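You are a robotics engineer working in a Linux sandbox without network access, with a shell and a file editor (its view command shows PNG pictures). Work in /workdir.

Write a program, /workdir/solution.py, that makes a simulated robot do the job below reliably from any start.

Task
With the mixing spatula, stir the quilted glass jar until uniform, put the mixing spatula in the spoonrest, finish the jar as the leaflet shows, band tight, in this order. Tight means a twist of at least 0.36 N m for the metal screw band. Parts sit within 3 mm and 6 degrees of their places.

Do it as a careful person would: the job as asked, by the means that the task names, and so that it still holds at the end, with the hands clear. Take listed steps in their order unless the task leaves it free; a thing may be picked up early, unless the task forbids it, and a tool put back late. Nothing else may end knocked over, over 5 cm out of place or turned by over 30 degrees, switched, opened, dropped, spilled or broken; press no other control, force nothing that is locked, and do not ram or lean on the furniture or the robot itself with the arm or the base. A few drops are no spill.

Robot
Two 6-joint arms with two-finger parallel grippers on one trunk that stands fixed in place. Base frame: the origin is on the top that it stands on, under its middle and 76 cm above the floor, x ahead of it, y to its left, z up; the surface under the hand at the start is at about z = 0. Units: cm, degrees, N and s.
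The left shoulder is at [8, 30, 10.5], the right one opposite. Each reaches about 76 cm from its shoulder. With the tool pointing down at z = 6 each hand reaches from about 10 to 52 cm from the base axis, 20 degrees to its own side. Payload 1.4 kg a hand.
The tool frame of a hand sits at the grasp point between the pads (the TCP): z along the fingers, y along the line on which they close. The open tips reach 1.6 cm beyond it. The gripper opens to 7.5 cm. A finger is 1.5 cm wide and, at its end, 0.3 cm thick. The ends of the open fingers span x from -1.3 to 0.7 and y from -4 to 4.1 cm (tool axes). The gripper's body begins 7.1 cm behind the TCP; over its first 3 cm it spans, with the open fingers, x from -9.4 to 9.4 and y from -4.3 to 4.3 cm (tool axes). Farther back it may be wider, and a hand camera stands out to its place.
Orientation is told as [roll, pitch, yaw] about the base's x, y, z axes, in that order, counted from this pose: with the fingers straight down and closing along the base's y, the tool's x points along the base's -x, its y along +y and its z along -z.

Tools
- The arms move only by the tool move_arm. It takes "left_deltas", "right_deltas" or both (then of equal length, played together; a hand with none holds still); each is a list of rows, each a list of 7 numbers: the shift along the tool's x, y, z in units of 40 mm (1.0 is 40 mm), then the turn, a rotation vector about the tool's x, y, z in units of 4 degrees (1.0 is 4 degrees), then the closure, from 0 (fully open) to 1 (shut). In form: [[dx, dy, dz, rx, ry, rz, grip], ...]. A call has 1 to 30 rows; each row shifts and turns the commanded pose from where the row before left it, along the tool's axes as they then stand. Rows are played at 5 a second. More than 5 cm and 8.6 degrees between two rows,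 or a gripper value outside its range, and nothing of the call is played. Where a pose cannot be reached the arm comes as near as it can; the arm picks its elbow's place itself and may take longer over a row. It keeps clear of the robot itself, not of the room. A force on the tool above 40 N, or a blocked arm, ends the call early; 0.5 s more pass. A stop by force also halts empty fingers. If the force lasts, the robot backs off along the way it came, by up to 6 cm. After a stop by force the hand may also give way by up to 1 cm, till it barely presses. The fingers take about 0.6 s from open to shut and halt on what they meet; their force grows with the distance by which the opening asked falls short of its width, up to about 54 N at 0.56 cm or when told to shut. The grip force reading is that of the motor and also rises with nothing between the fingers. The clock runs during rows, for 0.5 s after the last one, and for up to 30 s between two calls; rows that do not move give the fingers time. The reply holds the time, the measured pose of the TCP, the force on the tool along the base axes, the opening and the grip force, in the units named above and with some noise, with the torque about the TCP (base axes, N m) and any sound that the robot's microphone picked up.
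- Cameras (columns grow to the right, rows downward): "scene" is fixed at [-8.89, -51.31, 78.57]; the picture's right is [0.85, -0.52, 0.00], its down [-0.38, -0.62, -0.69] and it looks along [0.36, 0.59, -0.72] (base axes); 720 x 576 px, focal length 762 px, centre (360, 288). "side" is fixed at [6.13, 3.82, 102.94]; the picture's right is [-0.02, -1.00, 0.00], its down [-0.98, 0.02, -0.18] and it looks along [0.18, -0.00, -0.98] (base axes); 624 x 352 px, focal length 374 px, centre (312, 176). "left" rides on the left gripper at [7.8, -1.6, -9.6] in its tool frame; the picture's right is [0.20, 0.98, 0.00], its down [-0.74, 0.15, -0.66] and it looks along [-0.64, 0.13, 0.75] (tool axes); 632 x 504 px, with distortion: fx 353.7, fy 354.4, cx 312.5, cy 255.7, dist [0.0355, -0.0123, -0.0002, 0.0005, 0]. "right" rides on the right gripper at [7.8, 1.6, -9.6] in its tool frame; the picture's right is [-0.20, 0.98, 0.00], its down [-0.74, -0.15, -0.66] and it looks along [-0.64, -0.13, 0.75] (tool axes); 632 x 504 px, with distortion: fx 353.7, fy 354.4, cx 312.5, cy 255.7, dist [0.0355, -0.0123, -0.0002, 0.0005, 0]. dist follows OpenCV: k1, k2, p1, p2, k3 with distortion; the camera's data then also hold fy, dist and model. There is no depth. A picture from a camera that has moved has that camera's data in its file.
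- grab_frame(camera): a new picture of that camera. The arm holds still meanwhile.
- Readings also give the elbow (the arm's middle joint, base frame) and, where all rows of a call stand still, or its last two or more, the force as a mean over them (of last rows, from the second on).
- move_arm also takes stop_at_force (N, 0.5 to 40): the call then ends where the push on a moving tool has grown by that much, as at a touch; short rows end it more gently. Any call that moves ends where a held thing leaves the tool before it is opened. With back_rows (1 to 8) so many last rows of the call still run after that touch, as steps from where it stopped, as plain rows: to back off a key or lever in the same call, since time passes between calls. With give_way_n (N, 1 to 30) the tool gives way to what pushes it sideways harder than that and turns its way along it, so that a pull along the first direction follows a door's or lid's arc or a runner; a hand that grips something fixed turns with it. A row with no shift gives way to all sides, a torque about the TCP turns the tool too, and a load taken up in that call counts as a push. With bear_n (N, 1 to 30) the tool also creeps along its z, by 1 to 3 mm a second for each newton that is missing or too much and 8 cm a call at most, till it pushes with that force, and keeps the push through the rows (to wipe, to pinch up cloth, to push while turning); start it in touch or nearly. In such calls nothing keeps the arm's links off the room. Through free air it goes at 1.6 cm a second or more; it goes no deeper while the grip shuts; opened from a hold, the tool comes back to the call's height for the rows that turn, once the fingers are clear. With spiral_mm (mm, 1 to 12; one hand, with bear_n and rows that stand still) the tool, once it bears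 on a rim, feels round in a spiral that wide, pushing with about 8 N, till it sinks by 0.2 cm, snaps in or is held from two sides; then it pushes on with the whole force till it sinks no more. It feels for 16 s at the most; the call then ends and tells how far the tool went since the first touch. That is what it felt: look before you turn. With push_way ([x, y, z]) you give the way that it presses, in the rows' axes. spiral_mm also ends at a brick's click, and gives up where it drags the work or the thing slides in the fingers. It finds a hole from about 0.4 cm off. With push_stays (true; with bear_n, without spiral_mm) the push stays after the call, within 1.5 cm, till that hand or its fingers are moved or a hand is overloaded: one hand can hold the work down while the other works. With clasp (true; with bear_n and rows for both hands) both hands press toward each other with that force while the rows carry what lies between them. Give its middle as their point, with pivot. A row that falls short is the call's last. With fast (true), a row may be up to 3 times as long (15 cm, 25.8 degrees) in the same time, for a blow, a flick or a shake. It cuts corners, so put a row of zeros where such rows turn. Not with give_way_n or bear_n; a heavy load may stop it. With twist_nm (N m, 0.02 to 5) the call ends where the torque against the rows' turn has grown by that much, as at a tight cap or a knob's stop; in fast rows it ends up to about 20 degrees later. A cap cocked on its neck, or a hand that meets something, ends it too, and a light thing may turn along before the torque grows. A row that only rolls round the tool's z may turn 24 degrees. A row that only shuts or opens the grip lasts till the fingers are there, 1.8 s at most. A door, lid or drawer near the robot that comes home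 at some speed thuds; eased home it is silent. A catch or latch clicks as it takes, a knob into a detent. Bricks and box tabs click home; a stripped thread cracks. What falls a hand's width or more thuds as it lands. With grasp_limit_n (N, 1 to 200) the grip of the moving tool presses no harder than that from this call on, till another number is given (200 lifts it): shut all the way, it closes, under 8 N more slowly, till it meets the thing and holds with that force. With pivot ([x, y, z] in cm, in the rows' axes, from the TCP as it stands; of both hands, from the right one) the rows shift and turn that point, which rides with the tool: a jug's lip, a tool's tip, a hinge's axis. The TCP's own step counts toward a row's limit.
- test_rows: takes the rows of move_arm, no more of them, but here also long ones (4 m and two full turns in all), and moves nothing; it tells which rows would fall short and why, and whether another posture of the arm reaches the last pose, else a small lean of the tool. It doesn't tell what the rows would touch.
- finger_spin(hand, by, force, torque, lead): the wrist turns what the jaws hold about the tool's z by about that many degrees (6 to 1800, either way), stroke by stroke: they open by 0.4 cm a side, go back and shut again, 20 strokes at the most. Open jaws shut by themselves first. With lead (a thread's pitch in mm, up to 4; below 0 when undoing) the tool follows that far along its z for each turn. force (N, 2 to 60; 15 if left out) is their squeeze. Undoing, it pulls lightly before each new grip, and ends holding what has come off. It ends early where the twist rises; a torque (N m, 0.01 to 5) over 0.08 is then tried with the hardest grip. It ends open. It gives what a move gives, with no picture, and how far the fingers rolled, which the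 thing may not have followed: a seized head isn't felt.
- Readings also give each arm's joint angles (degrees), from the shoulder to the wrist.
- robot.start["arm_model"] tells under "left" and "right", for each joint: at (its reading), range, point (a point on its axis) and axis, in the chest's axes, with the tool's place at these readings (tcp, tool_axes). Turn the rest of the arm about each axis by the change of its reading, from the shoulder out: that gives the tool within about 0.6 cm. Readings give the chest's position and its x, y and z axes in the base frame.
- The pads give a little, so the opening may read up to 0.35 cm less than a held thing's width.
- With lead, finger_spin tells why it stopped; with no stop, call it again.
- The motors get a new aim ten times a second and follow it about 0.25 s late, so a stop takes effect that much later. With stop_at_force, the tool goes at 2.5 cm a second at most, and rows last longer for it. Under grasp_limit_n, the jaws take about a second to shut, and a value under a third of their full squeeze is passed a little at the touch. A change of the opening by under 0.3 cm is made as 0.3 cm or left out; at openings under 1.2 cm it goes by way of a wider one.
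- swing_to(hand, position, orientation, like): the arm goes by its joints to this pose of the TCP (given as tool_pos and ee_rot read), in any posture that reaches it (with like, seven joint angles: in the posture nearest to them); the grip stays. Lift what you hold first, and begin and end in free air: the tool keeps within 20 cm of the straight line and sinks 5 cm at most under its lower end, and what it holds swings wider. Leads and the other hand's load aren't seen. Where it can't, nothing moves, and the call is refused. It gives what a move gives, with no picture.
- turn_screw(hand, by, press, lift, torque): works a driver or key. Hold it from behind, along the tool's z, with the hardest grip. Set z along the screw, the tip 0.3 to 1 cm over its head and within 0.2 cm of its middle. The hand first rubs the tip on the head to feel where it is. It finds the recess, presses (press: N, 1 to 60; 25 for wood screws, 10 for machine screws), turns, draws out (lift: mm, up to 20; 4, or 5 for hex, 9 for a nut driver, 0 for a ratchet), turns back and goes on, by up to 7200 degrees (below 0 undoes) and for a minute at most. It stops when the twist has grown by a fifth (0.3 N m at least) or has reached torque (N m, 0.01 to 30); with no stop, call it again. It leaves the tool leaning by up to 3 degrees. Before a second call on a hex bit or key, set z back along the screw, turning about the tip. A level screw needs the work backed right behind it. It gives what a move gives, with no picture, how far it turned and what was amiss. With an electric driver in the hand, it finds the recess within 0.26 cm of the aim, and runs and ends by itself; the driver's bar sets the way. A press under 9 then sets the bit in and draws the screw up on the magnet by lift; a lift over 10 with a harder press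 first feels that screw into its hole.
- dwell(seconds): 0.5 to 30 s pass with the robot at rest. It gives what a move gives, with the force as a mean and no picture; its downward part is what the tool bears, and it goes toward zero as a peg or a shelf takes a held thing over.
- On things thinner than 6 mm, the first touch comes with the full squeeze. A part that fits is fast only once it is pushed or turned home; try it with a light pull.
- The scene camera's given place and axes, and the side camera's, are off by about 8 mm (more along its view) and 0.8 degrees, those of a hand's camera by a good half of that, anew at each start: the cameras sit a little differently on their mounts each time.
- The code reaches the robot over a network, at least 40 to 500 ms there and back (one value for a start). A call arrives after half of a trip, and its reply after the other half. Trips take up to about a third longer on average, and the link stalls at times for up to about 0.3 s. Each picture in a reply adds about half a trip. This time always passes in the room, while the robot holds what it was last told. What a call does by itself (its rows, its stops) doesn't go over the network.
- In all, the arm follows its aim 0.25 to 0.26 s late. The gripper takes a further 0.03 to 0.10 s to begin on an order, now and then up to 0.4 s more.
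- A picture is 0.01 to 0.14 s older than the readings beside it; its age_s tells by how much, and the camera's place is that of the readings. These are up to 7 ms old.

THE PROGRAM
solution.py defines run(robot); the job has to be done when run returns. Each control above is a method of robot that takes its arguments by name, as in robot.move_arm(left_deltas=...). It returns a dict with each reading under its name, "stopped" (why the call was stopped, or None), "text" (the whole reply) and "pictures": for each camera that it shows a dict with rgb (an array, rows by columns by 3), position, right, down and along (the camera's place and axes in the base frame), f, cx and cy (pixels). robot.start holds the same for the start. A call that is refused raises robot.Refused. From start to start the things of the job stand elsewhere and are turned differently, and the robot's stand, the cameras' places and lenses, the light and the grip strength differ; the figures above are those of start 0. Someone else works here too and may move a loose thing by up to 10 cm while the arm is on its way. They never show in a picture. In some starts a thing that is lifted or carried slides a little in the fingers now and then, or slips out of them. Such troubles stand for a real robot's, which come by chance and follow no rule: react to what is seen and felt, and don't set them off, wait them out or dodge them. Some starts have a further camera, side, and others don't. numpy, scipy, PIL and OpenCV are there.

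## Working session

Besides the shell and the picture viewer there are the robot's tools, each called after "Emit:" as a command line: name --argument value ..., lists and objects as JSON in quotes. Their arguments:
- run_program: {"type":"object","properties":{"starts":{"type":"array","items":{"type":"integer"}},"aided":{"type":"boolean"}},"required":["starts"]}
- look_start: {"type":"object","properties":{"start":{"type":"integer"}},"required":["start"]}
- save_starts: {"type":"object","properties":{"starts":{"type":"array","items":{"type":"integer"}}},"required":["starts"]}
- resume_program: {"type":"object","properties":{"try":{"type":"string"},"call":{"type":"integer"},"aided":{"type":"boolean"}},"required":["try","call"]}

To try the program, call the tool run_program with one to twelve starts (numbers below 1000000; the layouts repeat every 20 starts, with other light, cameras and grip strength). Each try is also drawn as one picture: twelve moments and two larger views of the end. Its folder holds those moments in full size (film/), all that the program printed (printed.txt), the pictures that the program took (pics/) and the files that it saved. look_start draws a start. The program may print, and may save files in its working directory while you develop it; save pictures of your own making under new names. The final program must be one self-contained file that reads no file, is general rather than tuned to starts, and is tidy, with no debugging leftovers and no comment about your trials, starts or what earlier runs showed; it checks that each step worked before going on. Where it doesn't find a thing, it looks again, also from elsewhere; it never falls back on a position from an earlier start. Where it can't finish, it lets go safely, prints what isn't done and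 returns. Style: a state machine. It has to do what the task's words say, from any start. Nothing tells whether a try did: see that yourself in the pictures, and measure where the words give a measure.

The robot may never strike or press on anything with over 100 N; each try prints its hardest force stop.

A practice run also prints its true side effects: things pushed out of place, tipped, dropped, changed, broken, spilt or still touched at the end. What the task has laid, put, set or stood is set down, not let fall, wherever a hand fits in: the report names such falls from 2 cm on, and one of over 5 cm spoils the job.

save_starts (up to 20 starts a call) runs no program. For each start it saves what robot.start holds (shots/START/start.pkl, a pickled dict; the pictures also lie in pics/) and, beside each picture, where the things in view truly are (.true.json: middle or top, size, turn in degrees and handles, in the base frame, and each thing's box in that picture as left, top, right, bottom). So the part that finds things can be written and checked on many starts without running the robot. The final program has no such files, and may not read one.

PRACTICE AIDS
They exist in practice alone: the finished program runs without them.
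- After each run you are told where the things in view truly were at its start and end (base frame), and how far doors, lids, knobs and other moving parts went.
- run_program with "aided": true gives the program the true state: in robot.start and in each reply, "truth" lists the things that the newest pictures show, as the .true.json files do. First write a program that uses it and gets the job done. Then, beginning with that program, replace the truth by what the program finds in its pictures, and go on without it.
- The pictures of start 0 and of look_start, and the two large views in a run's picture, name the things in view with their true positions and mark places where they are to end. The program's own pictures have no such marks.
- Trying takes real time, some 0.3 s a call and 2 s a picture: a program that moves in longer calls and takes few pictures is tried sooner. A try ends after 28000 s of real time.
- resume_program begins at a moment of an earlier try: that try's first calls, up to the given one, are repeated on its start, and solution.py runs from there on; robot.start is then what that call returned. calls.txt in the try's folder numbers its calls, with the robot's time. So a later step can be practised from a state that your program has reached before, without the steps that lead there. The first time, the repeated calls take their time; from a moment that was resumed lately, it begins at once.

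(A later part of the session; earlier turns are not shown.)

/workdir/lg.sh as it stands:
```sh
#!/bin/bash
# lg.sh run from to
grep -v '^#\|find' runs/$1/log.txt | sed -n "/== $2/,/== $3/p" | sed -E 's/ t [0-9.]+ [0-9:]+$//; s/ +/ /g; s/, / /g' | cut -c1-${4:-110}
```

```bash
cd /workdir && cat src/a_geom.py src/f_bench.py && sed -n 1,175p src/e_things.py
```

```text
"""Stir a sugar scrub, then close and dress its jar as the leaflet shows.

Units are cm, degrees, N and N m. A pose is a 4 x 4 matrix in the base frame.
"""
import itertools

import cv2
import numpy as np
from scipy import ndimage
from scipy.optimize import least_squares
from scipy.spatial.transform import Rotation

X, Y, Z = np.eye(3)
DOWN = np.diag([-1.0, 1.0, -1.0])


class StepFailed(Exception):
    """A step did not work; the state machine may try it again."""


def require(condition, complaint):
    if not condition:
        raise StepFailed(complaint)


# ---------------------------------------------------------------- geometry

def unit(v):
    v = np.asarray(v, float)
    return v / np.maximum(np.linalg.norm(v, axis=-1, keepdims=True), 1e-12)


def turn(vector):
    """Rotation matrix of a rotation vector."""
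    return cv2.Rodrigues(np.radians(np.asarray(vector, float)))[0]


def turn_vector(matrix):
    return Rotation.from_matrix(matrix[:3, :3]).as_rotvec(degrees=True)


def pose(position=(0, 0, 0), rotation=np.eye(3)):
    result = np.eye(4)
    result[:3, :3], result[:3, 3] = rotation, position
    return result


def inverse(frame):
    return pose(-frame[:3, :3].T @ frame[:3, 3], frame[:3, :3].T)


def apply(frame, points):
    return np.asarray(points, float) @ frame[:3, :3].T + frame[:3, 3]


def shifted(frame, shift):
    return pose(frame[:3, 3] + shift, frame[:3, :3])


def level(position, yaw=0.0):
    """Pose of a thing that stands upright."""
    return pose(position, turn(yaw * Z))


def hand_turn(yaw, lean=0.0):
    """Tool rotation: fingers down, leant forward by lean, then turned by yaw."""
    return turn(yaw * Z) @ turn(-lean * Y) @ DOWN


def heading(v):
    return np.degrees(np.arctan2(v[1], v[0]))


def direction(yaw):
    return turn(yaw * Z) @ X


def wrap(angle):
    return (angle + 180) % 360 - 180


def tilt_of(frame):
    return np.degrees(np.arccos(np.clip(frame[2, 2], -1, 1)))


def yaw_of(frame):
    return heading(frame[:3, 0])


def apart(a, b):
    """Level distance between two poses."""
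    return np.linalg.norm(a[:2, 3] - b[:2, 3])


def gap(a, b):
    """Distance and angle between two poses."""
    return (np.linalg.norm(a[:3, 3] - b[:3, 3]),
            np.linalg.norm(turn_vector(a[:3, :3].T @ b[:3, :3])))


def blend(a, b, share):
    twist = turn_vector(a[:3, :3].T @ b[:3, :3])
    return pose(a[:3, 3] + share * (b[:3, 3] - a[:3, 3]), a[:3, :3] @ turn(share * twist))


# ---------------------------------------------------------------- the bench

# Postures in which a hand's camera sees the table from many sides.
LOOKOUTS = {
    "left": [(0, -10, 95, 75, 90, -30), (-5, -30, 110, 75, 90, -90), (25, -25, 110, 80, 115, -95),
             (40, 0, 110, 80, 135, -80), (40, -5, 95, 80, 115, -100), (80, -25, 125, 75, 140, -95),
             (35, -20, 105, 82, 90, 0), (-5, -10, 115, 75, 45, 50), (0, -25, 120, 80, 45, 80),
             (5, -20, 100, 75, 65, 60), (10, 10, 85, 80, 65, 90), (25, -15, 120, 30, 70, 100),
             (45, -5, 90, 80, 75, 85), (40, -15, 95, 75, 95, 95)],
    "right": [(0, -10, 95, 75, 90, -30), (-5, -30, 110, 75, 90, -90), (50, -10, 115, 55, 125, -100),
              (55, 10, 75, 80, 105, -100), (75, -5, 105, 75, 135, -95), (60, -15, 105, 80, 120, -75),
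              (35, -20, 105, 82, 90, 0), (40, 0, 90, 80, 65, 80), (15, 15, 90, 80, 40, 65),
              (20, 0, 110, 70, 45, 90), (-5, -15, 115, 70, 40, 85), (10, -20, 125, 35, 40, 75),
              (25, -25, 120, 65, 50, 85), (5, -30, 110, 80, 60, 70)]}


class Bench:
    """The robot and what it knows of the things before it."""

    def __init__(self, robot):
        self.rig = Rig(robot)
        self.left, self.right = self.arms = self.rig.left, self.rig.right
        self.places = {Mast: pose()}         # where each thing was last seen
        self.origins = {}                    # where each thing was picked up
        self.clutter = np.zeros((0, 3))      # where other things stand
        self.table = 0.0                     # the table's height under the jar
        self.crown = Jar                     # the part by which the jar is best measured
        self.rounds, self.blends = 0, []     # rounds of stirring, and the look after each
        self.axis = None                     # where the jar stood before the lid hid its rim
        self.proud, self.twist = 0.0, 0.0    # how high the band stands over its seat, and how tight
        self.crease = None                   # the pose of the label's crease in the hand
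        self.tries = 0                       # how often the present step has failed

    def arm_for(self, thing):
        return self.right if thing in (Spatula, Spoonrest) else self.left

    def park(self, *arms):
        for arm in arms:
            if np.abs(arm.goal - PARKED).max() > 3:
                arm.travel(PARKED, still=0)

    def look_round(self, arm, postures):
        views = []
        arm.preset()
        for posture in postures:
            arm.swing(posture, still=2)
            views.append(arm.look())
        arm.swing(PARKED)
        return views

    def survey(self):
        """Calibrate both arms on the scene and find what stands in it."""
        self.park(*self.arms)
        views_of = {arm: self.look_round(arm, LOOKOUTS[arm.side]) for arm in self.arms}
        calibrate(self.arms, views_of)
        require(min(arm.support for arm in self.arms) > 150, "the pictures do not fit together")
        survey = Survey(views_of[self.left] + views_of[self.right])
        self.clutter = survey.covered()
        for thing in THINGS:
            frame = survey.find(thing)
            if frame is not None:
                self.places[thing] = frame
        for thing, frame in self.places.items():
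            self.clutter = self.clutter[thing.distance(frame, self.clutter) > 2.5]
        self.table = self.place(Jar)[2, 3]

    def place(self, thing):
        """Where a thing is; if that is not known, the free hands look for it from all sides."""
        arms = sorted(self.arms, key=lambda arm: arm is not self.arm_for(thing))
        views = []
        for arm, first in itertools.product(arms, (0, 1)):
            if thing not in self.places and not arm.held:
                self.park(*self.arms)
                views += self.look_round(arm, LOOKOUTS[arm.side][first::2])
                frame = Survey(views).find(self.crown if thing is Jar else thing, thing is Jar)
                if frame is not None:
                    self.places[thing] = self.foot(frame) if thing is Jar else frame
        require(thing in self.places, f"the {thing.name} is nowhere to be seen")
        return self.places[thing]

    def foot(self, crown):
        """The pose of the jar under its crown."""
        return shifted(crown, (self.table - crown[2, 3]) * Z)

    def measure(self, thing, views, doubt=0.35, beside=(), height_doubt=0.25):
        """Find a thing anew near where it was; if it is not there, it counts as lost."""
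        spread = (doubt, doubt, height_doubt, 0, 0, 4 * (len(thing.yaws) > 1))
        frame, share = locate([*thing.edges, *beside], self.places.pop(thing), views, spread)
        require(share > thing.least, f"the {thing.name} is no longer where it was")
        self.places[thing] = frame
        return frame

    def measure_jar(self, views):
        """Measure the jar by its crown, and give the crown's pose."""
        self.places[self.crown] = shifted(self.places.pop(Jar), (self.crown.seat + self.proud) * Z)
        frame = self.measure(self.crown, views, height_doubt=0.15 + 0.1 * (self.crown is Jar))
        self.places[Jar] = self.foot(frame)
        return frame

    def measure_held(self, arm, views, spread):
        """See how a thing lies in the hand."""
        self.note_hold(arm, *fit_edges(arm.held.edges, arm.pose @ arm.hold, views, spread))

    @staticmethod
    def note_hold(arm, frame, share):
        if share > arm.held.least:
            arm.hold = inverse(arm.pose) @ frame
        shift, angle = gap(arm.hold @ arm.held.grasp, pose())
        arm.askew = share <= arm.held.least or shift > 1.2 or angle > 9
        require(not arm.askew, f"the {arm.held.name} does not lie in the hand as it should")

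    def room_for(self, arm, thing, tool):
        """How near a hand that takes a thing comes to the known things, and to the others."""
        hand = apply(tool, arm.outline(thing.room))
        known = min(other.distance(place, hand).min()
                    for other, place in self.places.items() if other not in (thing, Board, Spoonrest))
        low = hand[hand[:, 2] < HEADROOM, None, :2]
        return known, np.linalg.norm(low - self.clutter[:, :2], axis=2).min(initial=np.inf)

    def best_grasp(self, arm, thing, grasps):
        """Of some grasps and a thing's equal turns, choose those that leave the hand most room."""
        def merit(choice):
            tool = choice[0] @ choice[1]
            known, unknown = self.room_for(arm, thing, tool)
            joints = arm.margin(tool, shifted(tool, 3 * Z))
            if joints < 1:
                return -np.inf
            camera = apart(tool @ arm.mount, pose(arm.base))
            askew = abs(wrap(heading(-tool[:3, 0]) - arm.bearing_of(tool)))
            return (2 * min(known, 2) + min(unknown, 3) + min(joints, 10) / 5
                    + min(camera, 15) / 2 - askew / 150)

        frames = [self.places[thing] @ level(0, angle) for angle in thing.turns]
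        for frame, grasp in sorted(itertools.product(frames, grasps), key=merit, reverse=True):
            if merit((frame, grasp)) > -np.inf and arm.may_go(shifted(frame @ grasp, 3 * Z), frame @ grasp):
                self.places[thing] = frame
                return grasp
        raise StepFailed(f"the {arm.side} hand cannot get at the {thing.name}")

    def overhand(self, tool):
        """The right arm's posture for a pose with its camera on top."""
        seed = np.array([self.right.bearing_of(self.places[Jar]) - 26, 26, 72, 79, 25, 93])
        return self.right.posture(tool, seed)

    def watch(self):
        """Bring the right hand's camera to where it overlooks the top of the jar."""
        arm, jar = self.right, self.place(Jar)
        rotation = hand_turn(arm.bearing_of(jar) - 137, -70)
        sight = arm.mount[:3, 3] + 28.5 * arm.mount[:3, :3] @ unit((0, -0.38, 1))
        tool = pose(jar[:3, 3] + 11.5 * Z - rotation @ sight, rotation)
        if gap(arm.target, tool)[0] > 2:
            arm.travel(self.overhand(tool))
            arm.open()

    def both_views(self):
        """The crown's pose for the left hand, and both hands' pictures, made to agree on it."""
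        own, other = self.left.look(), self.right.look()
        seen = self.measure_jar([other])
        crown = self.measure_jar([own])
        error = crown[:3, 3] - seen[:3, 3]
        other.camera, other.tool = shifted(other.camera, error), shifted(other.tool, error)
        return shifted(seen, error), [own, other]


# ---------------------------------------------------------------- the things

def mirrored(corners, z):
    """Outline of a flat shape that is alike on both sides of its x axis."""
    half = [(x, y, z) for x, y in corners]
    return Outline(half + [(x, -y, z) for x, y, _ in half[::-1]] + half[:1])


class Thing:
    """A thing's shape, in its own frame, how it shows on a plan and how it is held."""

    size = (0, 0, 0)
    heights = (0.0,)     # what it may be found standing on
    yaws = (0,)          # the turns to look for it in
    top = 0.0            # the height at which it shows best
    least = 0.5          # the least share of its edges that a picture of it shows
    seat = 0.0           # the height of its place on the jar
    rim = 0.0            # the radius of the ring that it shows there
    grasp = np.eye(4)    # the pose of the hand that holds it
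    entry = 0.0          # how far ahead of that the hand comes down
    turns = (0,)         # the turns that leave it as it is
    room = FULL_OPENING  # the opening that the hand comes with
    width = 0.0          # the opening that it is held with
    squeeze = FULL_SQUEEZE

    @classmethod
    def corners(cls):
        return np.array(list(itertools.product((-0.5, 0.5), (-0.5, 0.5), (0, 1)))) * cls.size

    @classmethod
    def distance(cls, frame, points):
        """About how far points are from the thing when it stands at frame."""
        local, half = apply(inverse(frame), points), np.array(cls.size[:2]) / 2
        beside = np.maximum(np.abs(local[:, :2]) - half + half.min(), 0)
        beside = np.maximum(np.linalg.norm(beside, axis=1) - half.min(), 0)
        return np.hypot(beside, np.maximum(local[:, 2] - cls.size[2], 0))


class Jar(Thing):
    name, size, top, least, rim = "jar", (6.6, 6.6, 10.1), 10.1, 0.45, 3.15
    width, neck = 6.12, 6.53
    edges = [Circle(3.13, 10.05, arc=(80, 180), tube=0.13), Circle(3.0, 10.12, arc=(100, 180)),
             Circle(3.13, 10.05, arc=(0, 70), tube=-0.13),
             Circle(3.0, 0.4, arc=(0, 60)), Flanks((3.0, 0.6), (3.2, 7))]

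    @staticmethod
    def looks(plan, yaw):
        return plan.ring(3.15) / 0.35


class Lid(Thing):
    name, size, heights, seat = "lid", (6.7, 6.7, 0), (2.2, 0.3, 1.2), 10.3
    grasp, turns = tips_at((0, 0, -0.5), hand_turn(0)), range(-180, 180, 10)
    width, squeeze, rim = 6.62, 20, 3.3
    edges = [Circle(3.35, -0.05, arc=(60, 180)), Circle(2.64, -0.05)]

    @staticmethod
    def looks(plan, yaw):
        dark = around(plan.light, 4.5, 5.5) - around(plan.light, 0, 2)
        return plan.ring(3.3) / 0.5 * degree(dark, 0.5) * degree(around(plan.warm, 0, 3) + 0.3, 0.2)


class Band(Thing):
    name, size, heights, top, seat = "band", (7.3, 7.3, 1.6), (0.0, 0.9), 1.2, 8.9
    grasp, turns = tips_at((0, 0, 0.5), hand_turn(0)), range(-180, 180, 10)
    entry, width, pitch, rim, least = 3.0, 7.2, 0.635, 3.3, 0.45
    edges = [Circle(2.83, 1.6, arc=(0, 120)), Circle(3.37, 1.44, arc=(80, 180), tube=0.14),
             Circle(3.56, 0.19, arc=(0, 85), tube=0.12), Flanks((3.52, 0.5), (3.52, 1.3))]

    @staticmethod
    def looks(plan, yaw):
        hollow = around(plan.light, 0, 1.8) - around(plan.light, 2.4, 3.6)
        return (plan.ring(3.3) / 0.5 * degree(hollow, 0.15)
                * degree(0.08 - around(plan.green, 3, 4), 0.05))


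class Label(Thing):
    name, size, heights, seat, least = "label", (4.8, 4.8, 0), (3.9,), 10.3, 0.55
    edges = [Circle(radius, 0) for radius in (2.4, 2.15, 2.05)]
    front = [Outline([radius * direction(angle) for angle in range(-100, 101, 10)])
             for radius in (2.4, 2.15, 2.05)]

    @staticmethod
    def looks(plan, yaw):
        pale = around(plan.light, 0, 2) - around(plan.light, 2.7, 3.3)
        return plan.ring(2.4) / 0.5 * degree(pale, 0.5)


class Collar(Thing):
    name, size, heights, top, seat = "collar", (8.1, 11.6, 1.5), (0.9, 0.0), 1.5, 9.3
    grasp, turns = tips_at((0, 4.95, 0.65), hand_turn(-90, 22)), (0, 180)
    room, width, squeeze = 2.9, 1.82, 40
    yaws, ear, least, rim = range(-90, 90, 10), 4.8, 0.42, 3.9
    edges = [Circle(3.0, 1.5), Circle(3.9, 1.5, arc=(100, 180)), Circle(4.03, 0.05, arc=(0, 70)),
             Circle(0.57, 1.5, -ear), Circle(0.97, 1.5, -ear),
             Circle(0.57, 1.5, ear), Circle(0.97, 1.5, ear)]

    @staticmethod
    def looks(plan, yaw):
        green = degree(plan.green, 0.15)
        ears = patch(green, yaw, (-1, 1), (4.2, 5.7)) + patch(green, yaw, (-1, 1), (-5.7, -4.2))
        return around(green, 3, 4) * degree(plan.ring(3.9), 0.4) * (0.5 + ears / 2)


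class Scoop(Thing):
    name, size, heights, top = "scoop", (1.8, 1.8, 7.2), (0.9,), 6.0
    grasp, room, width, squeeze = tips_at((0, 0, 4.8), hand_turn(0, 28)), 3.4, 1.69, 25
    ear, stem = -Collar.ear, 4.15
    edges = [Flanks((0.39, 2.6), (0.39, 3.8)), Flanks((0.88, 4.6), (0.88, 6.9)),
             Circle(0.88, 4.5, arc=(0, 80)), Circle(0.88, 7.2, arc=(100, 180))]

    @staticmethod
    def looks(plan, yaw):
        return (around(plan.warm, 0, 0.9) - around(plan.warm, 1.6, 2.6)) / 0.3


class Vial(Thing):
    name, size, heights, top = "vial", (1.4, 1.4, 5.4), (0.9,), 4.5
    grasp, room, width, squeeze = tips_at((0, 0, 4.2), hand_turn(0, 28)), 3.2, 1.31, 25
    ear, stem, least = Collar.ear, 3.6, 0.48
    edges = [Flanks((0.37, 2.6), (0.37, 3.2)), Flanks((0.68, 3.7), (0.68, 5.3)),
             Circle(0.68, 3.6, arc=(0, 80)), Circle(0.64, 5.4, arc=(100, 180))]

    @staticmethod
    def looks(plan, yaw):
        return (around(plan.purple, 0, 0.7) - around(plan.purple, 1.6, 2.6)) / 0.2


class Spatula(Thing):
    name, size, heights, yaws = "spatula", (17.5, 2.1, 0.3), (0.3,), range(-180, 180, 5)
    grasp, room, width = tips_at((-3, 0, -0.1), hand_turn(0, 27)), 3.2, 1.05
    middle_grasps = [tips_at((0, 0, -0.3), hand_turn(yaw)) for yaw in (0, 180)]
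    edges = [mirrored([(-8.75, 0.68), (3, 0.45), (4.5, 1.03), (8.3, 1.03), (8.75, 0.6)], 0)]
    tip = 8.75 * X

    @staticmethod
    def looks(plan, yaw):
        def contrast(xs, half):
            beside = [patch(plan.yellow, yaw, xs, (y - 0.4, y + 0.4)) for y in (-1 - half, 1 + half)]
            return degree(patch(plan.yellow, yaw, xs, (-half, half)) - np.maximum(*beside), 0.25)

        parts = [contrast((-8.5, -3), 0.5), contrast((-3, 3), 0.4), contrast((4.5, 8.5), 1.0)]
        return np.min(parts, 0) + np.mean(parts, 0)


class Spoonrest(Thing):
    name, size, top, yaws, turns = "spoonrest", (21, 7, 1), 1.0, range(0, 180, 6), (0, 180)
    edges = [mirrored([(-10.5, 1.5), (-9.9, 2.9), (-8.5, 3.5), (8.5, 3.5), (9.9, 2.9), (10.5, 1.5)], 1)]

    @staticmethod
    def looks(plan, yaw):
        return patch(degree(-plan.warm, 0.45), yaw, (-10.5, 10.5), (-3.5, 3.5))


class Board(Thing):
    name, size, top, yaws = "board", (11, 28, 0.9), 0.9, range(-48, 49, 4)
    edges = [mirrored([(-5.5, 14), (5.5, 14)], 0.9)]

    @staticmethod
    def looks(plan, yaw):
        wood = degree(plan.yellow, 0.15) + degree(-plan.light - 0.5, 0.3)
        return patch(np.minimum(wood, 1), yaw, (-5.5, 5.5), (-14, 14))


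class Mast(Thing):
    """The foot of the robot's own mast, at the origin."""

    name, size = "mast", (10, 10, 7)


THINGS = (Jar, Lid, Band, Label, Collar, Scoop, Vial, Spatula, Spoonrest, Board)
SLEEVE = [Flanks((1.1, 0.2), (1.1, 2.4)), Circle(1.1, 2.5), Circle(0.53, 2.5, arc=(0, 110))]
STEM = [Flanks((0.38, 0.15), (0.38, 3.2)), Circle(0.36, 0.03, arc=(0, 80))]
```

```bash
cd /workdir && ls runs | tail -50 | tr '\n' ' ' && cat tmp/lab_eval.py | head -60 && ./lg.sh 060_start40 'take the label' 'take the collar' 130
```

```text
057_start24 057_start26 058_start14 058_start15 058_start16 058_start17 058_start19 058_start20 058_start21 058_start22 058_start23 058_start24 058_start26 058_start5 059_start27 059_start28 059_start29 059_start30 059_start31 059_start32 059_start33 059_start34 059_start35 059_start36 059_start37 059_start38 060_start15 060_start27 060_start33 060_start34 060_start40 060_start41 060_start42 060_start43 060_start45 060_start50 060_start52 060_start57 061_start60 061_start61 061_start62 061_start63 061_start64 061_start65 061_start66 061_start67 061_start68 061_start69 061_start70 061_start71 import sys;sys.path.insert(0,'/workdir')
from wrap import *
from multiprocessing import Pool
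runs=sorted(os.path.basename(p) for p in glob.glob('/workdir/runs/060_start*'))
t=lambda f:np.array(f['truth'].get('centre',f['truth'].get('top')))
def one(r):
    fits,V=fits_of(r)
    for f in sorted(glob.glob(f'/workdir/runs/{r}/c*.pkl')):
        d=pickle.load(open(f,'rb'))
        if d['state']=='stick the label on': break
    cr=d['bench'].crease;h0=d['bench'].left.hold;out=[]
    ks=[k for k,f in enumerate(fits) if f['name']=='band' and k+1<len(fits) and len(fits[k+1]['views'])==2 and fits[k+1]['name']=='label']
    for k in ks:
        g=max(fits[k+1:k+8],key=lambda f:f['q']);own,other=[V[n] for n in g['views']]
        bent=[own.tool@cr@pose(0,turn(-b*Y))@pose(.8*X) for b in range(-40,51,15)]
        Fo,q=max([fit_edges(Label.front,x,[other],(.25,.2,.2,4,7,0)) for x in bent],key=lambda f:f[1])
        out.append(dict(tool=own.tool,c1=own.camera[:3,3],c2=other.camera[:3,3],band=fits[k]['F'][:3,3],joint=g['F'],Fo=Fo,q=q,T=t(g)-t(fits[k])+.8*Z,tilt=g['truth'].get('tilt',0),h0=h0,cr=cr,n=own.n))
    k=[k for k,f in enumerate(fits) if f['name']=='label' and f['by']=='measure' and V.get(f['views'][0]).side=='right'][0]
    return r,out,t(fits[k])-t(fits[k-1]),fits[k]['F'][:3,3]-fits[k-1]['F'][:3,3]
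with Pool(4) as p: D=p.map(one,runs)
pickle.dump(D,open('/workdir/tmp/lab.pkl','wb'))
== take the label call 286
 fit 48 label ['l293'] [43.16 31. 3.4 ] y0 t0 q0.85 d0.22 T [43.4 30.4 3.9] 
 ~ 294 label [43.4 30.4 4.2] y-90 t0
 one_sided 295 0.03
 ~ 296 label [43.5 30.3 5.1] y-89 t14
 feel 297 (array([ 0.48 -0.27 -0.74]) array([-1.02 -0.13 25.01]))
 ~ 298 label [43.3 30.3 12.8] y-88 t15
 ~ 299 label [43.3 30.3 13. ] y-88 t25
 fit 49 ? _label ['l301'] [42.98 30.73 11.88] y0 t37 q0.33 d0.19 T None 
 fit 50 ? _label ['l301'] [43.12 30.59 12.22] y0 t17 q0.52 d0.42 T None 
 fit 51 ? _label ['l301'] [42.92 30.65 12.12] y0 t9 q0.53 d0.29 T None 
 fit 52 ? _label ['l301'] [43.22 30.76 12.49] y0 t22 q0.83 d0.22 T None 
 fit 53 ? _label ['l301'] [43.1 30.81 12.54] y0 t22 q0.84 d0.06 T None 
 fit 54 ? _label ['l301'] [42.99 30.85 12.59] y1 t23 q0.84 d0.11 T None 
 fit 55 ? _label ['l301'] [42.98 30.86 12.58] y1 t23 q0.83 d0.30 T None 
== stick the label on call 301
 fit 56 band ['r305'] [31.33 5.42 8.45] y-0 t0 q0.82 d0.20 T [31.4 5.5 9.7] 
 fit 57 band ['r308'] [31.36 5.42 8.46] y-0 t0 q0.75 d0.12 T [31.4 5.5 9.7] 
 fit 58 band ['l307'] [31.03 5.69 8.48] y-0 t0 q0.64 d0.45 T [31.4 5.5 9.7] 
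 fit 59 label _label ['l307' 'r308'] [30.13 5.6 14. ] y-0 t49 q0.50 d1.12 T [31.4 5.1 14.3] 11
 fit 60 label _label ['l307' 'r308'] [30.58 5.21 13.85] y-0 t23 q0.42 d0.70 T [31.4 5.1 14.3] 11
 fit 61 label _label ['l307' 'r308'] [30.61 5.23 13.73] y-0 t21 q0.44 d0.53 T [31.4 5.1 14.3] 11
 fit 62 label _label ['l307' 'r308'] [31.24 5.26 13.72] y-0 t11 q0.78 d0.18 T [31.4 5.1 14.3] 11
 fit 63 label _label ['l307' 'r308'] [31.25 5.26 13.71] y-0 t12 q0.78 d0.24 T [31.4 5.1 14.3] 11
 fit 64 label _label ['l307' 'r308'] [31.25 5.26 13.71] y0 t12 q0.78 d0.42 T [31.4 5.1 14.3] 11
 fit 65 label _label ['l307' 'r308'] [31.25 5.26 13.71] y1 t12 q0.78 d0.63 T [31.4 5.1 14.3] 11
 fit 66 band ['r311'] [31.35 5.45 8.44] y-0 t0 q0.78 d0.41 T [31.4 5.5 9.7] 
 fit 67 band ['l310'] [31.17 5.83 8.48] y-0 t0 q0.77 d0.44 T [31.4 5.5 9.7] 
 fit 68 label _label ['l310' 'r311'] [30.24 6.08 11.43] y0 t74 q0.46 d0.35 T [30.9 5.5 11.9] 38
 fit 69 label _label ['l310' 'r311'] [30.71 5.86 11.12] y1 t32 q0.76 d0.24 T [30.9 5.5 11.9] 38
 fit 70 label _label ['l310' 'r311'] [30.71 5.86 11.11] y0 t32 q0.77 d0.27 T [30.9 5.5 11.9] 38
 fit 71 label _label ['l310' 'r311'] [30.71 5.86 11.11] y1 t32 q0.77 d0.44 T [30.9 5.5 11.9] 38
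 fit 72 label _label ['l310' 'r311'] [30.71 5.86 11.12] y2 t32 q0.75 d0.64 T [30.9 5.5 11.9] 38
 fit 73 label _label ['l310' 'r311'] [31.33 5.81 11.08] y0 t2 q0.46 d1.00 T [30.9 5.5 11.9] 38
 fit 74 label _label ['l310' 'r311'] [31.36 5.83 11.08] y-1 t2 q0.46 d1.21 T [30.9 5.5 11.9] 38
 fit 75 band ['r315'] [31.31 5.45 8.47] y-0 t0 q0.69 d0.43 T [31.4 5.5 9.7] 
 fit 76 band ['l314'] [31.13 5.74 8.32] y-0 t0 q0.64 d0.35 T [31.4 5.5 9.7] 
 fit 77 label _label ['l314' 'r315'] [31.19 5.87 10.63] y-1 t29 q0.59 d0.33 T [31.4 5.5 11.5] 25
 fit 78 label _label ['l314' 'r315'] [31.25 5.63 10.86] y-0 t25 q0.65 d0.35 T [31.4 5.5 11.5] 25
 fit 79 label _label ['l314' 'r315'] [31.21 5.76 10.67] y-0 t8 q0.62 d0.51 T [31.4 5.5 11.5] 25
 fit 80 label _label ['l314' 'r315'] [31.36 5.72 10.74] y0 t10 q0.60 d0.69 T [31.4 5.5 11.5] 25
 fit 81 label _label ['l314' 'r315'] [31.3 5.66 10.75] y1 t5 q0.56 d0.88 T [31.4 5.5 11.5] 25
 fit 82 label _label ['l314' 'r315'] [30.96 6.15 11.72] y0 t38 q0.17 d0.27 T [31.4 5.5 11.5] 25
 fit 83 label _label ['l314' 'r315'] [30.81 5.87 11.45] y1 t40 q0.18 d0.47 T [31.4 5.5 11.5] 25
 fit 84 band ['r318'] [31.34 5.46 8.45] y-0 t0 q0.70 d0.37 T [31.4 5.5 9.7] 
 fit 85 band ['l317'] [31.41 5.57 8.29] y-0 t0 q0.62 d0.14 T [31.4 5.5 9.7] 
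 fit 86 label _label ['l317' 'r318'] [31.38 5.77 10.55] y-0 t12 q0.78 d0.59 T [31.3 5.7 11.3] 14
 fit 87 label _label ['l317' 'r318'] [31.43 5.67 10.7 ] y0 t17 q0.77 d0.63 T [31.3 5.7 11.3] 14
 fit 88 label _label ['l317' 'r318'] [31.42 5.68 10.7 ] y1 t17 q0.77 d0.70 T [31.3 5.7 11.3] 14
 fit 89 label _label ['l317' 'r318'] [31.38 5.77 10.55] y2 t12 q0.77 d0.91 T [31.3 5.7 11.3] 14
 fit 90 label _label ['l317' 'r318'] [30.53 5.37 10.88] y2 t37 q0.33 d0.89 T [31.3 5.7 11.3] 14
 fit 91 label _label ['l317' 'r318'] [30.77 6.1 12.23] y1 t48 q0.23 d0.63 T [31.3 5.7 11.3] 14
 fit 92 label _label ['l317' 'r318'] [30.53 6.14 12.07] y3 t73 q0.26 d0.38 T [31.3 5.7 11.3] 14
 fit 93 band ['r323'] [31.36 5.45 8.47] y-0 t0 q0.69 d0.18 T [31.4 5.5 9.7] 
 fit 94 band ['l322'] [31.06 5.65 8.38] y-0 t0 q0.63 d0.37 T [31.4 5.5 9.7] 
 fit 95 label _label ['l322' 'r323'] [31.1 6.04 10.53] y-1 t15 q0.75 d0.46 T [31.4 5.5 11.5] 15
 fit 96 label _label ['l322' 'r323'] [31.15 5.65 10.89] y-0 t14 q0.73 d0.26 T [31.4 5.5 11.5] 15
 fit 97 label _label ['l322' 'r323'] [31.15 5.65 10.88] y0 t14 q0.74 d0.44 T [31.4 5.5 11.5] 15
 fit 98 label _label ['l322' 'r323'] [31.15 5.65 10.88] y2 t14 q0.73 d0.64 T [31.4 5.5 11.5] 15
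 fit 99 label _label ['l322' 'r323'] [30.27 5.34 11.19] y2 t35 q0.34 d0.89 T [31.4 5.5 11.5] 15
 fit 100 label _label ['l322' 'r323'] [30.76 5.76 12.27] y-1 t64 q0.23 d0.45 T [31.4 5.5 11.5] 15
 fit 101 label _label ['l322' 'r323'] [30.74 5.67 11.98] y0 t76 q0.29 d0.20 T [31.4 5.5 11.5] 15
 ~ 328 lid [31.3 5.5 10.2] y-3 t0
 ~ 328 label [31.7 5.1 10.8] y-91 t7
 ~ 329 label [31.7 5.1 10.8] y-91 t4
 ~ 331 label [31.8 4.8 10.7] y-94 t0
 one_sided 331 1.55
 ~ 332 label [31.8 4.9 10.4] y-94 t0
== smooth the label call 335
 fit 102 band ['r361'] [31.26 5.31 8.47] y-0 t0 q0.74 d0.42 T [31.4 5.4 9.7] 
 fit 103 label ['r361'] [31.64 5.16 9.79] y-0 t0 q0.75 d0.41 T [31.8 4.9 10.4] 
!! smooth the label 361 the label is off the middle
== smooth the label call 366
 fit 104 band ['r393'] [31.28 5.29 8.54] y-0 t0 q0.78 d0.21 T [31.4 5.4 9.7] 
 fit 105 label ['r393'] [31.56 5.27 9.78] y-0 t0 q0.64 d0.32 T [31.8 4.9 10.4] 
== take the collar call 394
```

```bash
cd /workdir && cat src/d_vision.py && sed -n '/^def measure_label/,/^# -* collar/p' tmp/src_059/j_dress.py
```

```text
# ---------------------------------------------------------------- measuring by edges

def clear_mask(view):
    """The part of a hand camera's picture that its own hand leaves free."""
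    mask = np.zeros(view.grey.shape, np.uint8)
    mask[2:420, 2:-2] = 1
    for side in (-1, 1):
        corners = (FINGER + Y * view.opening / 2) * (1, side, 1)
        hull = cv2.convexHull(view.project(apply(view.tool, corners)).round().astype(np.int32))
        cv2.fillPoly(mask, [hull], 0)
        cv2.polylines(mask, [hull], True, 0, 7)
    return mask


def sample(image, pixels, method=cv2.INTER_LINEAR):
    return cv2.remap(image, pixels.astype(np.float32), None, method)


class Circle:
    """A level circular edge, or the outline of a ring that is rounded with radius tube.

    arc limits it to a range of angles from the viewer's side.
    """

    def __init__(self, radius, z, y=0.0, arc=(0, 180), tube=0.0):
        self.radius, self.centre, self.arc, self.tube = radius, np.array([0, y, z]), arc, tube

    def seen_from(self, eye):
        angles = np.linspace(-180, 180, int(14 + 18 * self.radius), endpoint=False)
        angles = angles[(np.abs(angles) >= self.arc[0]) & (np.abs(angles) <= self.arc[1])]
        angles = np.radians(angles + heading(eye - self.centre))
        outward = np.c_[np.cos(angles), np.sin(angles), 0 * angles]
        points, tangents = self.centre + self.radius * outward, np.cross(Z, outward)
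        return points + self.tube * unit(np.cross(tangents, eye - points)), tangents


class Flanks:
    """The two sides of an upright cylinder or cone, from one (radius, z) to another."""

    def __init__(self, low, high, y=0.0):
        self.low, self.high, self.foot = np.array(low), np.array(high), Y * y

    def seen_from(self, eye):
        eye = eye - self.foot
        slope = (self.high - self.low)[0] / (self.high - self.low)[1]
        radii, heights = np.linspace(self.low, self.high, int(3 + 4 * (self.high - self.low)[1])).T
        cosine = (radii + slope * (eye[2] - heights)) / np.hypot(*eye[:2])
        angles = np.arccos(np.clip(cosine, -1, 1))
        angles = np.r_[angles, -angles] + np.radians(heading(eye))
        outward = np.c_[np.cos(angles), np.sin(angles), 0 * angles]
        points = self.foot + outward * np.tile(radii, 2)[:, None] + np.outer(np.tile(heights, 2), Z)
        return points, unit(Z + slope * outward)


class Outline:
    """A chain of straight edges."""

    def __init__(self, corners):
        points, tangents = [], []
        for a, b in zip(np.array(corners, float), np.array(corners[1:], float)):
            count = int(3 * np.linalg.norm(b - a)) + 2
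            points += list(np.linspace(a, b, 2 * count + 1)[1::2])
            tangents += [unit(b - a)] * count
        self.points, self.tangents = np.array(points), np.array(tangents)

    def seen_from(self, eye):
        return self.points, self.tangents


def edge_strips(edges, frame, view, offsets):
    """Edge strength across each visible edge point, and how a change of pose moves the point."""
    eye = apply(inverse(frame), view.camera[:3, 3])
    points, tangents = (np.vstack(part) for part in zip(*(edge.seen_from(eye) for edge in edges)))
    pixels = view.project(apply(frame, points))
    along = unit(view.project(apply(frame, points + 0.01 * tangents)) - pixels)
    across = along[:, ::-1] * (1, -1)
    motions = [np.broadcast_to(axis, points.shape) for axis in (X, Y, Z)]
    motions += [np.radians(np.cross(axis, points)) for axis in (X, Y, Z)]
    slopes = np.array([((view.project(apply(frame, points + 0.01 * motion)) - pixels) * across).sum(1)
                       for motion in motions]).T / 0.01
    grid = pixels[:, None] + across[:, None] * offsets[:, None]
    image = cv2.GaussianBlur(np.log(view.rgb + np.float32(25)), (0, 0), 0.7)
    colours = np.mean([sample(image, grid + k * along[:, None]) for k in (-1.5, 0, 1.5)], 0)
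    change = ndimage.gaussian_filter1d(colours, 1, axis=1, order=1) / (offsets[1] - offsets[0])
    lightness = change.mean(2, keepdims=True)
    strength = np.sqrt(lightness[..., 0] ** 2 + 4 * ((change - lightness) ** 2).sum(2))
    clear = sample(clear_mask(view), grid, cv2.INTER_NEAREST)
    visible = clear[:, len(offsets) // 2] > 0
    return (strength * clear)[visible], slopes[visible]


def fit_edges(edges, guess, views, spread, seed=0):
    """The pose near guess at which a thing's edges lie on those in the pictures.

    spread is the doubt about its shifts and turns in its own axes. Also gives
    the share of its visible edge that was found.
    """
    spread, offsets = np.array(spread, float), np.arange(-40, 40.1, 0.5)
    random = np.random.default_rng(seed)
    frame, moved, share = guess, np.zeros(6), 0.0
    for width in (1.0, 0.2, 0.0):
        strips = [edge_strips(edges, frame, view, offsets) for view in views]
        strength, slopes = (np.vstack(part) for part in zip(*strips))
        if len(slopes) < 12:
            return guess, 0.0
        slopes = slopes * spread
        before, here, after = strength[:, :-2], strength[:, 1:-1], strength[:, 2:]
        peaks = (here > before) * (here >= after) * here ** 2 / (here ** 2 + 0.025 ** 2)
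        places = offsets[1:-1] + 0.25 * (after - before) / np.maximum(2 * here - before - after, 1e-9)
        places = np.where(peaks > 0, places, 1e3)
        step = best_alignment(peaks, slopes, moved, width, random) if width else np.zeros(6)
        rows = np.arange(len(slopes))
        for tolerance in (2, 1.5, 1, 1, 0.8, 0.8):
            votes = peaks * np.exp(-0.5 * ((places - (slopes @ step)[:, None]) / tolerance) ** 2)
            nearest, weight = places[rows, votes.argmax(1)], votes.max(1)
            step = np.linalg.solve(slopes.T * weight @ slopes + 2 * np.eye(6),
                                   slopes.T @ (weight * nearest) - 2 * moved)
        frame = frame @ pose((step * spread)[:3], turn((step * spread)[3:]))
        moved, share = moved + step, weight.mean()
    return frame, share


def locate(edges, guess, views, spread):
    """The best of some fits, each with a wider search than the one before."""
    frame, share = fit_edges(edges, guess, views, spread)
    for seed, wider in enumerate((1.5, 2.2), 1):
        if share < 0.7:
            other = fit_edges(edges, guess, views, np.multiply(spread, (wider, wider, 1, 1, 1, 1)), seed)
            if other[1] > share + 0.04:
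                frame, share = other
    return frame, share


def best_alignment(peaks, slopes, moved, width, random):
    """Random search, from coarse to fine, for the step that puts most points on edges."""
    rows = np.unique(np.linspace(0, len(slopes) - 1, 260).astype(int))
    steps = width * random.normal(size=(4000, 6))
    scale = 1 / np.maximum(np.sqrt((slopes ** 2).mean(0)), 1e-6)
    for blur in (2.5, 1.8, 1.3, 1.0, 0.8):
        kernel = -0.5 * (np.arange(-12, 13) / 2 / blur) ** 2
        field = np.exp(ndimage.grey_dilation(np.log(peaks[rows] + 1e-6), structure=kernel[None]))
        columns = (2 * steps @ slopes[rows].T + field.shape[1] / 2).astype(int)
        scores = field[np.arange(len(rows)), columns.clip(0, field.shape[1] - 1)].mean(1)
        scores -= 0.003 * ((steps + moved) ** 2).sum(1)
        best = steps[np.argsort(-scores)[:60]]
        noise = random.normal(size=(1500, 6)) * np.minimum(0.7 * blur * scale, 0.4)
        steps = np.vstack([best, np.repeat(best, 25, 0) + noise])
    return best[0]


# ---------------------------------------------------------------- finding things

PLAN_SCALE = 5                                       # pixels to the cm
PLAN = np.stack(np.meshgrid(np.arange(-4, 58, 1 / PLAN_SCALE), np.arange(-38, 46, 1 / PLAN_SCALE),
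                            [0.0], indexing="ij"), -1)[:, :, 0]


class Plan:
    """All views laid onto one level plane, where only what lies at that height is sharp."""

    def __init__(self, views, z):
        points = PLAN + z * Z
        total = np.zeros(PLAN.shape[:2] + (6,), np.float32)
        for view in views:
            pixels = view.project(points)
            image = cv2.GaussianBlur(np.log(view.rgb + np.float32(25)), (0, 0), 1)
            mask = clear_mask(view)
            colour = sample(image - np.median(image[::4, ::4][mask[::4, ::4] > 0], 0), pixels)
            way = view.camera[:3, 3] - points
            weight = cv2.erode(sample(mask, pixels, cv2.INTER_NEAREST), np.ones((3, 3), np.uint8))
            weight = weight * np.clip(30 * way[..., 2] / (way ** 2).sum(2) - 0.15, 0, 1)
            gx, gy = (cv2.Sobel(colour, cv2.CV_32F, *order) / 8 for order in ((0, 1), (1, 0)))
            power = (gx * gx + gy * gy).mean(2) + 0.05 ** 2
            layers = np.dstack([colour, (gx * gx - gy * gy).mean(2) / power,
                                (2 * gx * gy).mean(2) / power, np.ones_like(power)])
            total += weight[..., None] * layers
        layers = total / (total[..., 5:] + 0.3)
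        red, green, blue, self.straight, self.slanted, _ = layers.transpose(2, 0, 1)
        self.light, self.warm = (red + green + blue) / 3, red - blue
        self.green = green - np.maximum(red, blue)
        self.yellow = np.minimum(red, green) - blue
        self.purple = np.minimum(red, blue) - green + (blue - red) / 4

    def ring(self, radius):
        """How well each point is the centre of a circular edge."""
        x, y = stamp_axes(radius + 1)
        weight = np.exp(-0.5 * ((np.hypot(x, y) - radius) / 0.12) ** 2)
        weight /= weight.sum() * (x * x + y * y + 1e-9)
        return np.maximum(0, stamped(self.straight, weight * (x * x - y * y))
                          + stamped(self.slanted, weight * 2 * x * y))


def stamp_axes(reach, yaw=0.0):
    steps = np.arange(-int(reach * PLAN_SCALE), int(reach * PLAN_SCALE) + 1) / PLAN_SCALE
    x, y = np.meshgrid(steps, steps, indexing="ij")
    c, s, _ = direction(yaw)
    return c * x + s * y, c * y - s * x


def stamped(layer, stamp):
    return cv2.filter2D(np.float32(layer), -1, np.float32(stamp), borderType=cv2.BORDER_CONSTANT)


def around(layer, inner, outer):
    """Mean of a layer between two distances from each point."""
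    distance = np.hypot(*stamp_axes(outer))
    inside = (distance >= inner) & (distance <= outer)
    return stamped(layer, inside / inside.sum())


def patch(layer, yaw, xs, ys):
    """Mean of a layer over a turned rectangle that goes with each point."""
    x, y = stamp_axes(np.hypot(np.abs(xs).max(), np.abs(ys).max()), yaw)
    inside = (x >= xs[0]) & (x <= xs[1]) & (y >= ys[0]) & (y <= ys[1])
    return stamped(layer, inside / inside.sum())


def degree(layer, full):
    return np.clip(layer / full, 0, 1)


class Survey:
    """Views of the table from many sides, in which things can be found."""

    def __init__(self, views):
        self.views, self.plans = views, {}

    def plan(self, z):
        z = round(2 * z) / 2
        if z not in self.plans:
            self.plans[z] = Plan(self.views, z)
        return self.plans[z]

    def views_of(self, point, count=8):
        """The nearest views that show a point."""
        def distance(view):
            clear = sample(clear_mask(view), view.project([[point]]), cv2.INTER_NEAREST).item()
            return np.linalg.norm(view.camera[:3, 3] - point) + 100 * (1 - clear)

        return sorted(self.views, key=distance)[:count]

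    def find(self, thing, seated=False):
        """The likeliest pose of a thing, loose or seated on the jar, or None."""
        guesses = []
        for z, yaw in [(thing.seat, 0)] if seated else itertools.product(thing.heights, thing.yaws):
            plan = self.plan(z + thing.top)
            likeness = plan.ring(thing.rim) / 0.35 if seated else thing.looks(plan, yaw)
            likeness = likeness * (PLAN[..., 0] < 51)
            place = PLAN.reshape(-1, 3)[likeness.argmax()] + z * Z
            guesses.append((likeness.max(), level(place, yaw)))
        found, best = None, 0.12
        for likeness, guess in sorted(guesses, key=lambda guess: -guess[0])[:3]:
            views = self.views_of(guess[:3, 3] + thing.top * Z)
            spread = (0.35, 0.35, 0.25, 0, 0, 4 * (len(thing.yaws) > 1))
            frame, share = fit_edges(thing.edges, guess, views, spread)
            if likeness * share > best:
                found, best = frame, likeness * share
        return found

    def covered(self):
        """Points of the table that no view shows bare."""
        seen, bare = np.zeros((2,) + PLAN.shape[:2], int)
        for view in self.views:
            pixels = view.project(PLAN)
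            clear = sample(clear_mask(view), pixels, cv2.INTER_NEAREST) > 0
            colour = sample(cv2.GaussianBlur(np.log(view.rgb + np.float32(25)), (0, 0), 1), pixels)
            colour -= np.median(colour[clear & (PLAN[..., 0] < 40)], 0)
            light = colour.mean(2)
            even = ndimage.morphological_gradient(light, 5) < 0.1
            seen += clear
            bare += clear & even & (np.abs(light) < 0.35) & (colour.std(2) < 0.03)
        cover = ndimage.binary_opening((seen > 0) & (bare == 0), np.ones((7, 7)))
        return PLAN[::PLAN_SCALE, ::PLAN_SCALE][cover[::PLAN_SCALE, ::PLAN_SCALE]]


def measure_label(arm, view, pinched):
    """See how the label stands in the hand: peeling creases it in front of the fingertips."""
    bent = [view.tool @ pinched @ pose(0, turn(-bend * Y)) @ pose(0.8 * X) for bend in range(-10, 66, 15)]
    fits = [fit_edges(Label.front, guess, [view], (0.2, 0.1, 0.12, 4, 7, 0)) for guess in bent]
    label, share = max(fits, key=lambda fit: fit[1])
    arm.held, arm.hold = Label if share > 0.62 else None, inverse(view.tool) @ label
    require(arm.held, "the label is not in the hand")


def hold_board(bench):
    """Press the board down with the right hand's fingertips, inside the collar."""
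    arm = bench.right
    tool = tips_at(bench.places[Collar][:3, 3] + (0, 1.4, 2.2), hand_turn(100, 38))
    arm.preset(0)
    arm.travel(arm.posture(shifted(tool, (0, -3, 4))))
    arm.move(tool, speed=5)
    arm.dip(2.7)
    arm.press(27)


def peel(bench, label):
    """Lift the pinched edge and rock it till the glue lets go; tells whether it did."""
    arm = bench.left
    for height, roll in ((1.1, -12), (1.4, 6), (1.7, -16), (1.7, 8), (1.9, -24)):
        arm.move(label_grip(label, (height / 3 - 1.2, PINCH, height), 50, roll), speed=2, still=1)
        bench.rig.feel()
        if arm.force[2] > -2.5:
            return True
    return False


def take_label(bench, thing):
    """Pinch the label's free edge and peel it off its block."""
    left, right = bench.arms
    if left.held is Label:
        return
    bench.place(Collar)
    label = bench.places[Label] = pose(bench.place(Label)[:3, 3], bench.place(Board)[:3, :3])
    left.preset(3)
    left.travel(left.posture(label_grip(label, (-4, 0, 2.5), 50, width=3), SIDEWAYS))
    hold_board(bench)
    label = bench.measure(Label, [left.look()])
    under = [(-3.2, 1), (-3.2, -1.05), (-1.55, -1.05), (-1.2, 0.25)]
    left.move(*[label_grip(label, (x, PINCH, z), 50, width=3) for x, z in under], speed=3, still=1)
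    left.one_sided((2.5, 2, 1.5, 1, 0.5, 0, 0, 0), -1)
    aside = apply(inverse(label) @ left.pose, TIP)[1]
    if not peel(bench, label):
        left.move(label_grip(label, (-1.2, PINCH, 0.4), 50), speed=2)
        left.open(1.5)
        left.move(label_grip(label, (-3.5, PINCH, -0.5), 50, width=1.5), speed=3)
        raise StepFailed("the label does not come off its block")
    left.move(label_grip(label, (-1, PINCH, 3), 50), label_grip(label, (-1, PINCH, 9), 42))
    right.press(0)
    right.shift(4 * Z)
    bench.origins[Label] = label
    bench.crease = inverse(left.pose) @ pose(apply(left.pose, CREASE), label[:3, :3]) @ pose(-aside * Y)
    measure_label(left, left.look(), bench.crease)


def stick_label(bench, thing):
    """Set the label's far edge on the lid, lay the rest down and press it on."""
    def hovering(height):
        label = bench.places[Jar][:3, 3] + (2.35, 0, Label.seat + height)
        return pose(label, turn(slope * Y)) @ pose(-2.4 * X) @ inverse(arm.hold)

    arm = bench.left
    bench.watch()
    bench.measure_jar([bench.right.look()])
    slope = np.clip(np.degrees(np.arcsin(arm.hold[2, 0])), 2, 10)
    arm.travel(arm.posture(hovering(1.8), arm.goal), still=2)
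    for height in (0.9, 0.6):
        _, (own, other) = bench.both_views()
        measure_label(arm, own, bench.crease)
        label, share = fit_edges(Label.front, arm.pose @ arm.hold, [other], (0.2, 0.1, 0.1, 2, 2, 0))
        if share > Label.least:
            arm.hold = inverse(arm.pose) @ label
        arm.move(hovering(height), speed=2)
        arm.settle(hovering(height), arm.hold[:3, 3])
    top = level(bench.places[Jar][:3, 3] + Label.seat * Z)
    arm.dip(apply(arm.pose, CREASE)[2] - top[2, 3] - 0.1)
    x, y, _ = apply(inverse(top) @ arm.pose, CREASE)
    arm.held = None
    arm.move(label_grip(top, (x, y, 0.1), 85), speed=3, still=1)
    arm.dip(0.3)
    arm.press(9)
    arm.one_sided((0.4, 0.8, 0.8, 1.2, 1.6, 1.6, 1.6), 1)
    let_go(arm, 1.6, 1.5)


def smooth_label(bench, thing):
    """Dab the label down, and see that it lies in the middle of the lid."""
    arm, jar = bench.left, bench.place(Jar)
    top = level(jar[:3, 3] + Label.seat * Z)
    arm.preset(0)
    for x in (-1.7, 0.7):
        arm.move(label_grip(top, (x, 0, 1.2), 75), label_grip(top, (x, 0, 0.3), 75), speed=4)
        arm.dip(0.6)
        arm.press(6)
        let_go(arm, 0, 1.5)
    bench.park(arm)
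    view = bench.right.look()
    band = bench.measure_jar([view])
    bench.places[Label] = shifted(band, (Label.seat - Band.seat) * Z)
    require(apart(bench.measure(Label, [view], 0.2), band) < 0.35, "the label is off the middle")


# ---------------------------------------------------------------- collar, scoop and vial
```

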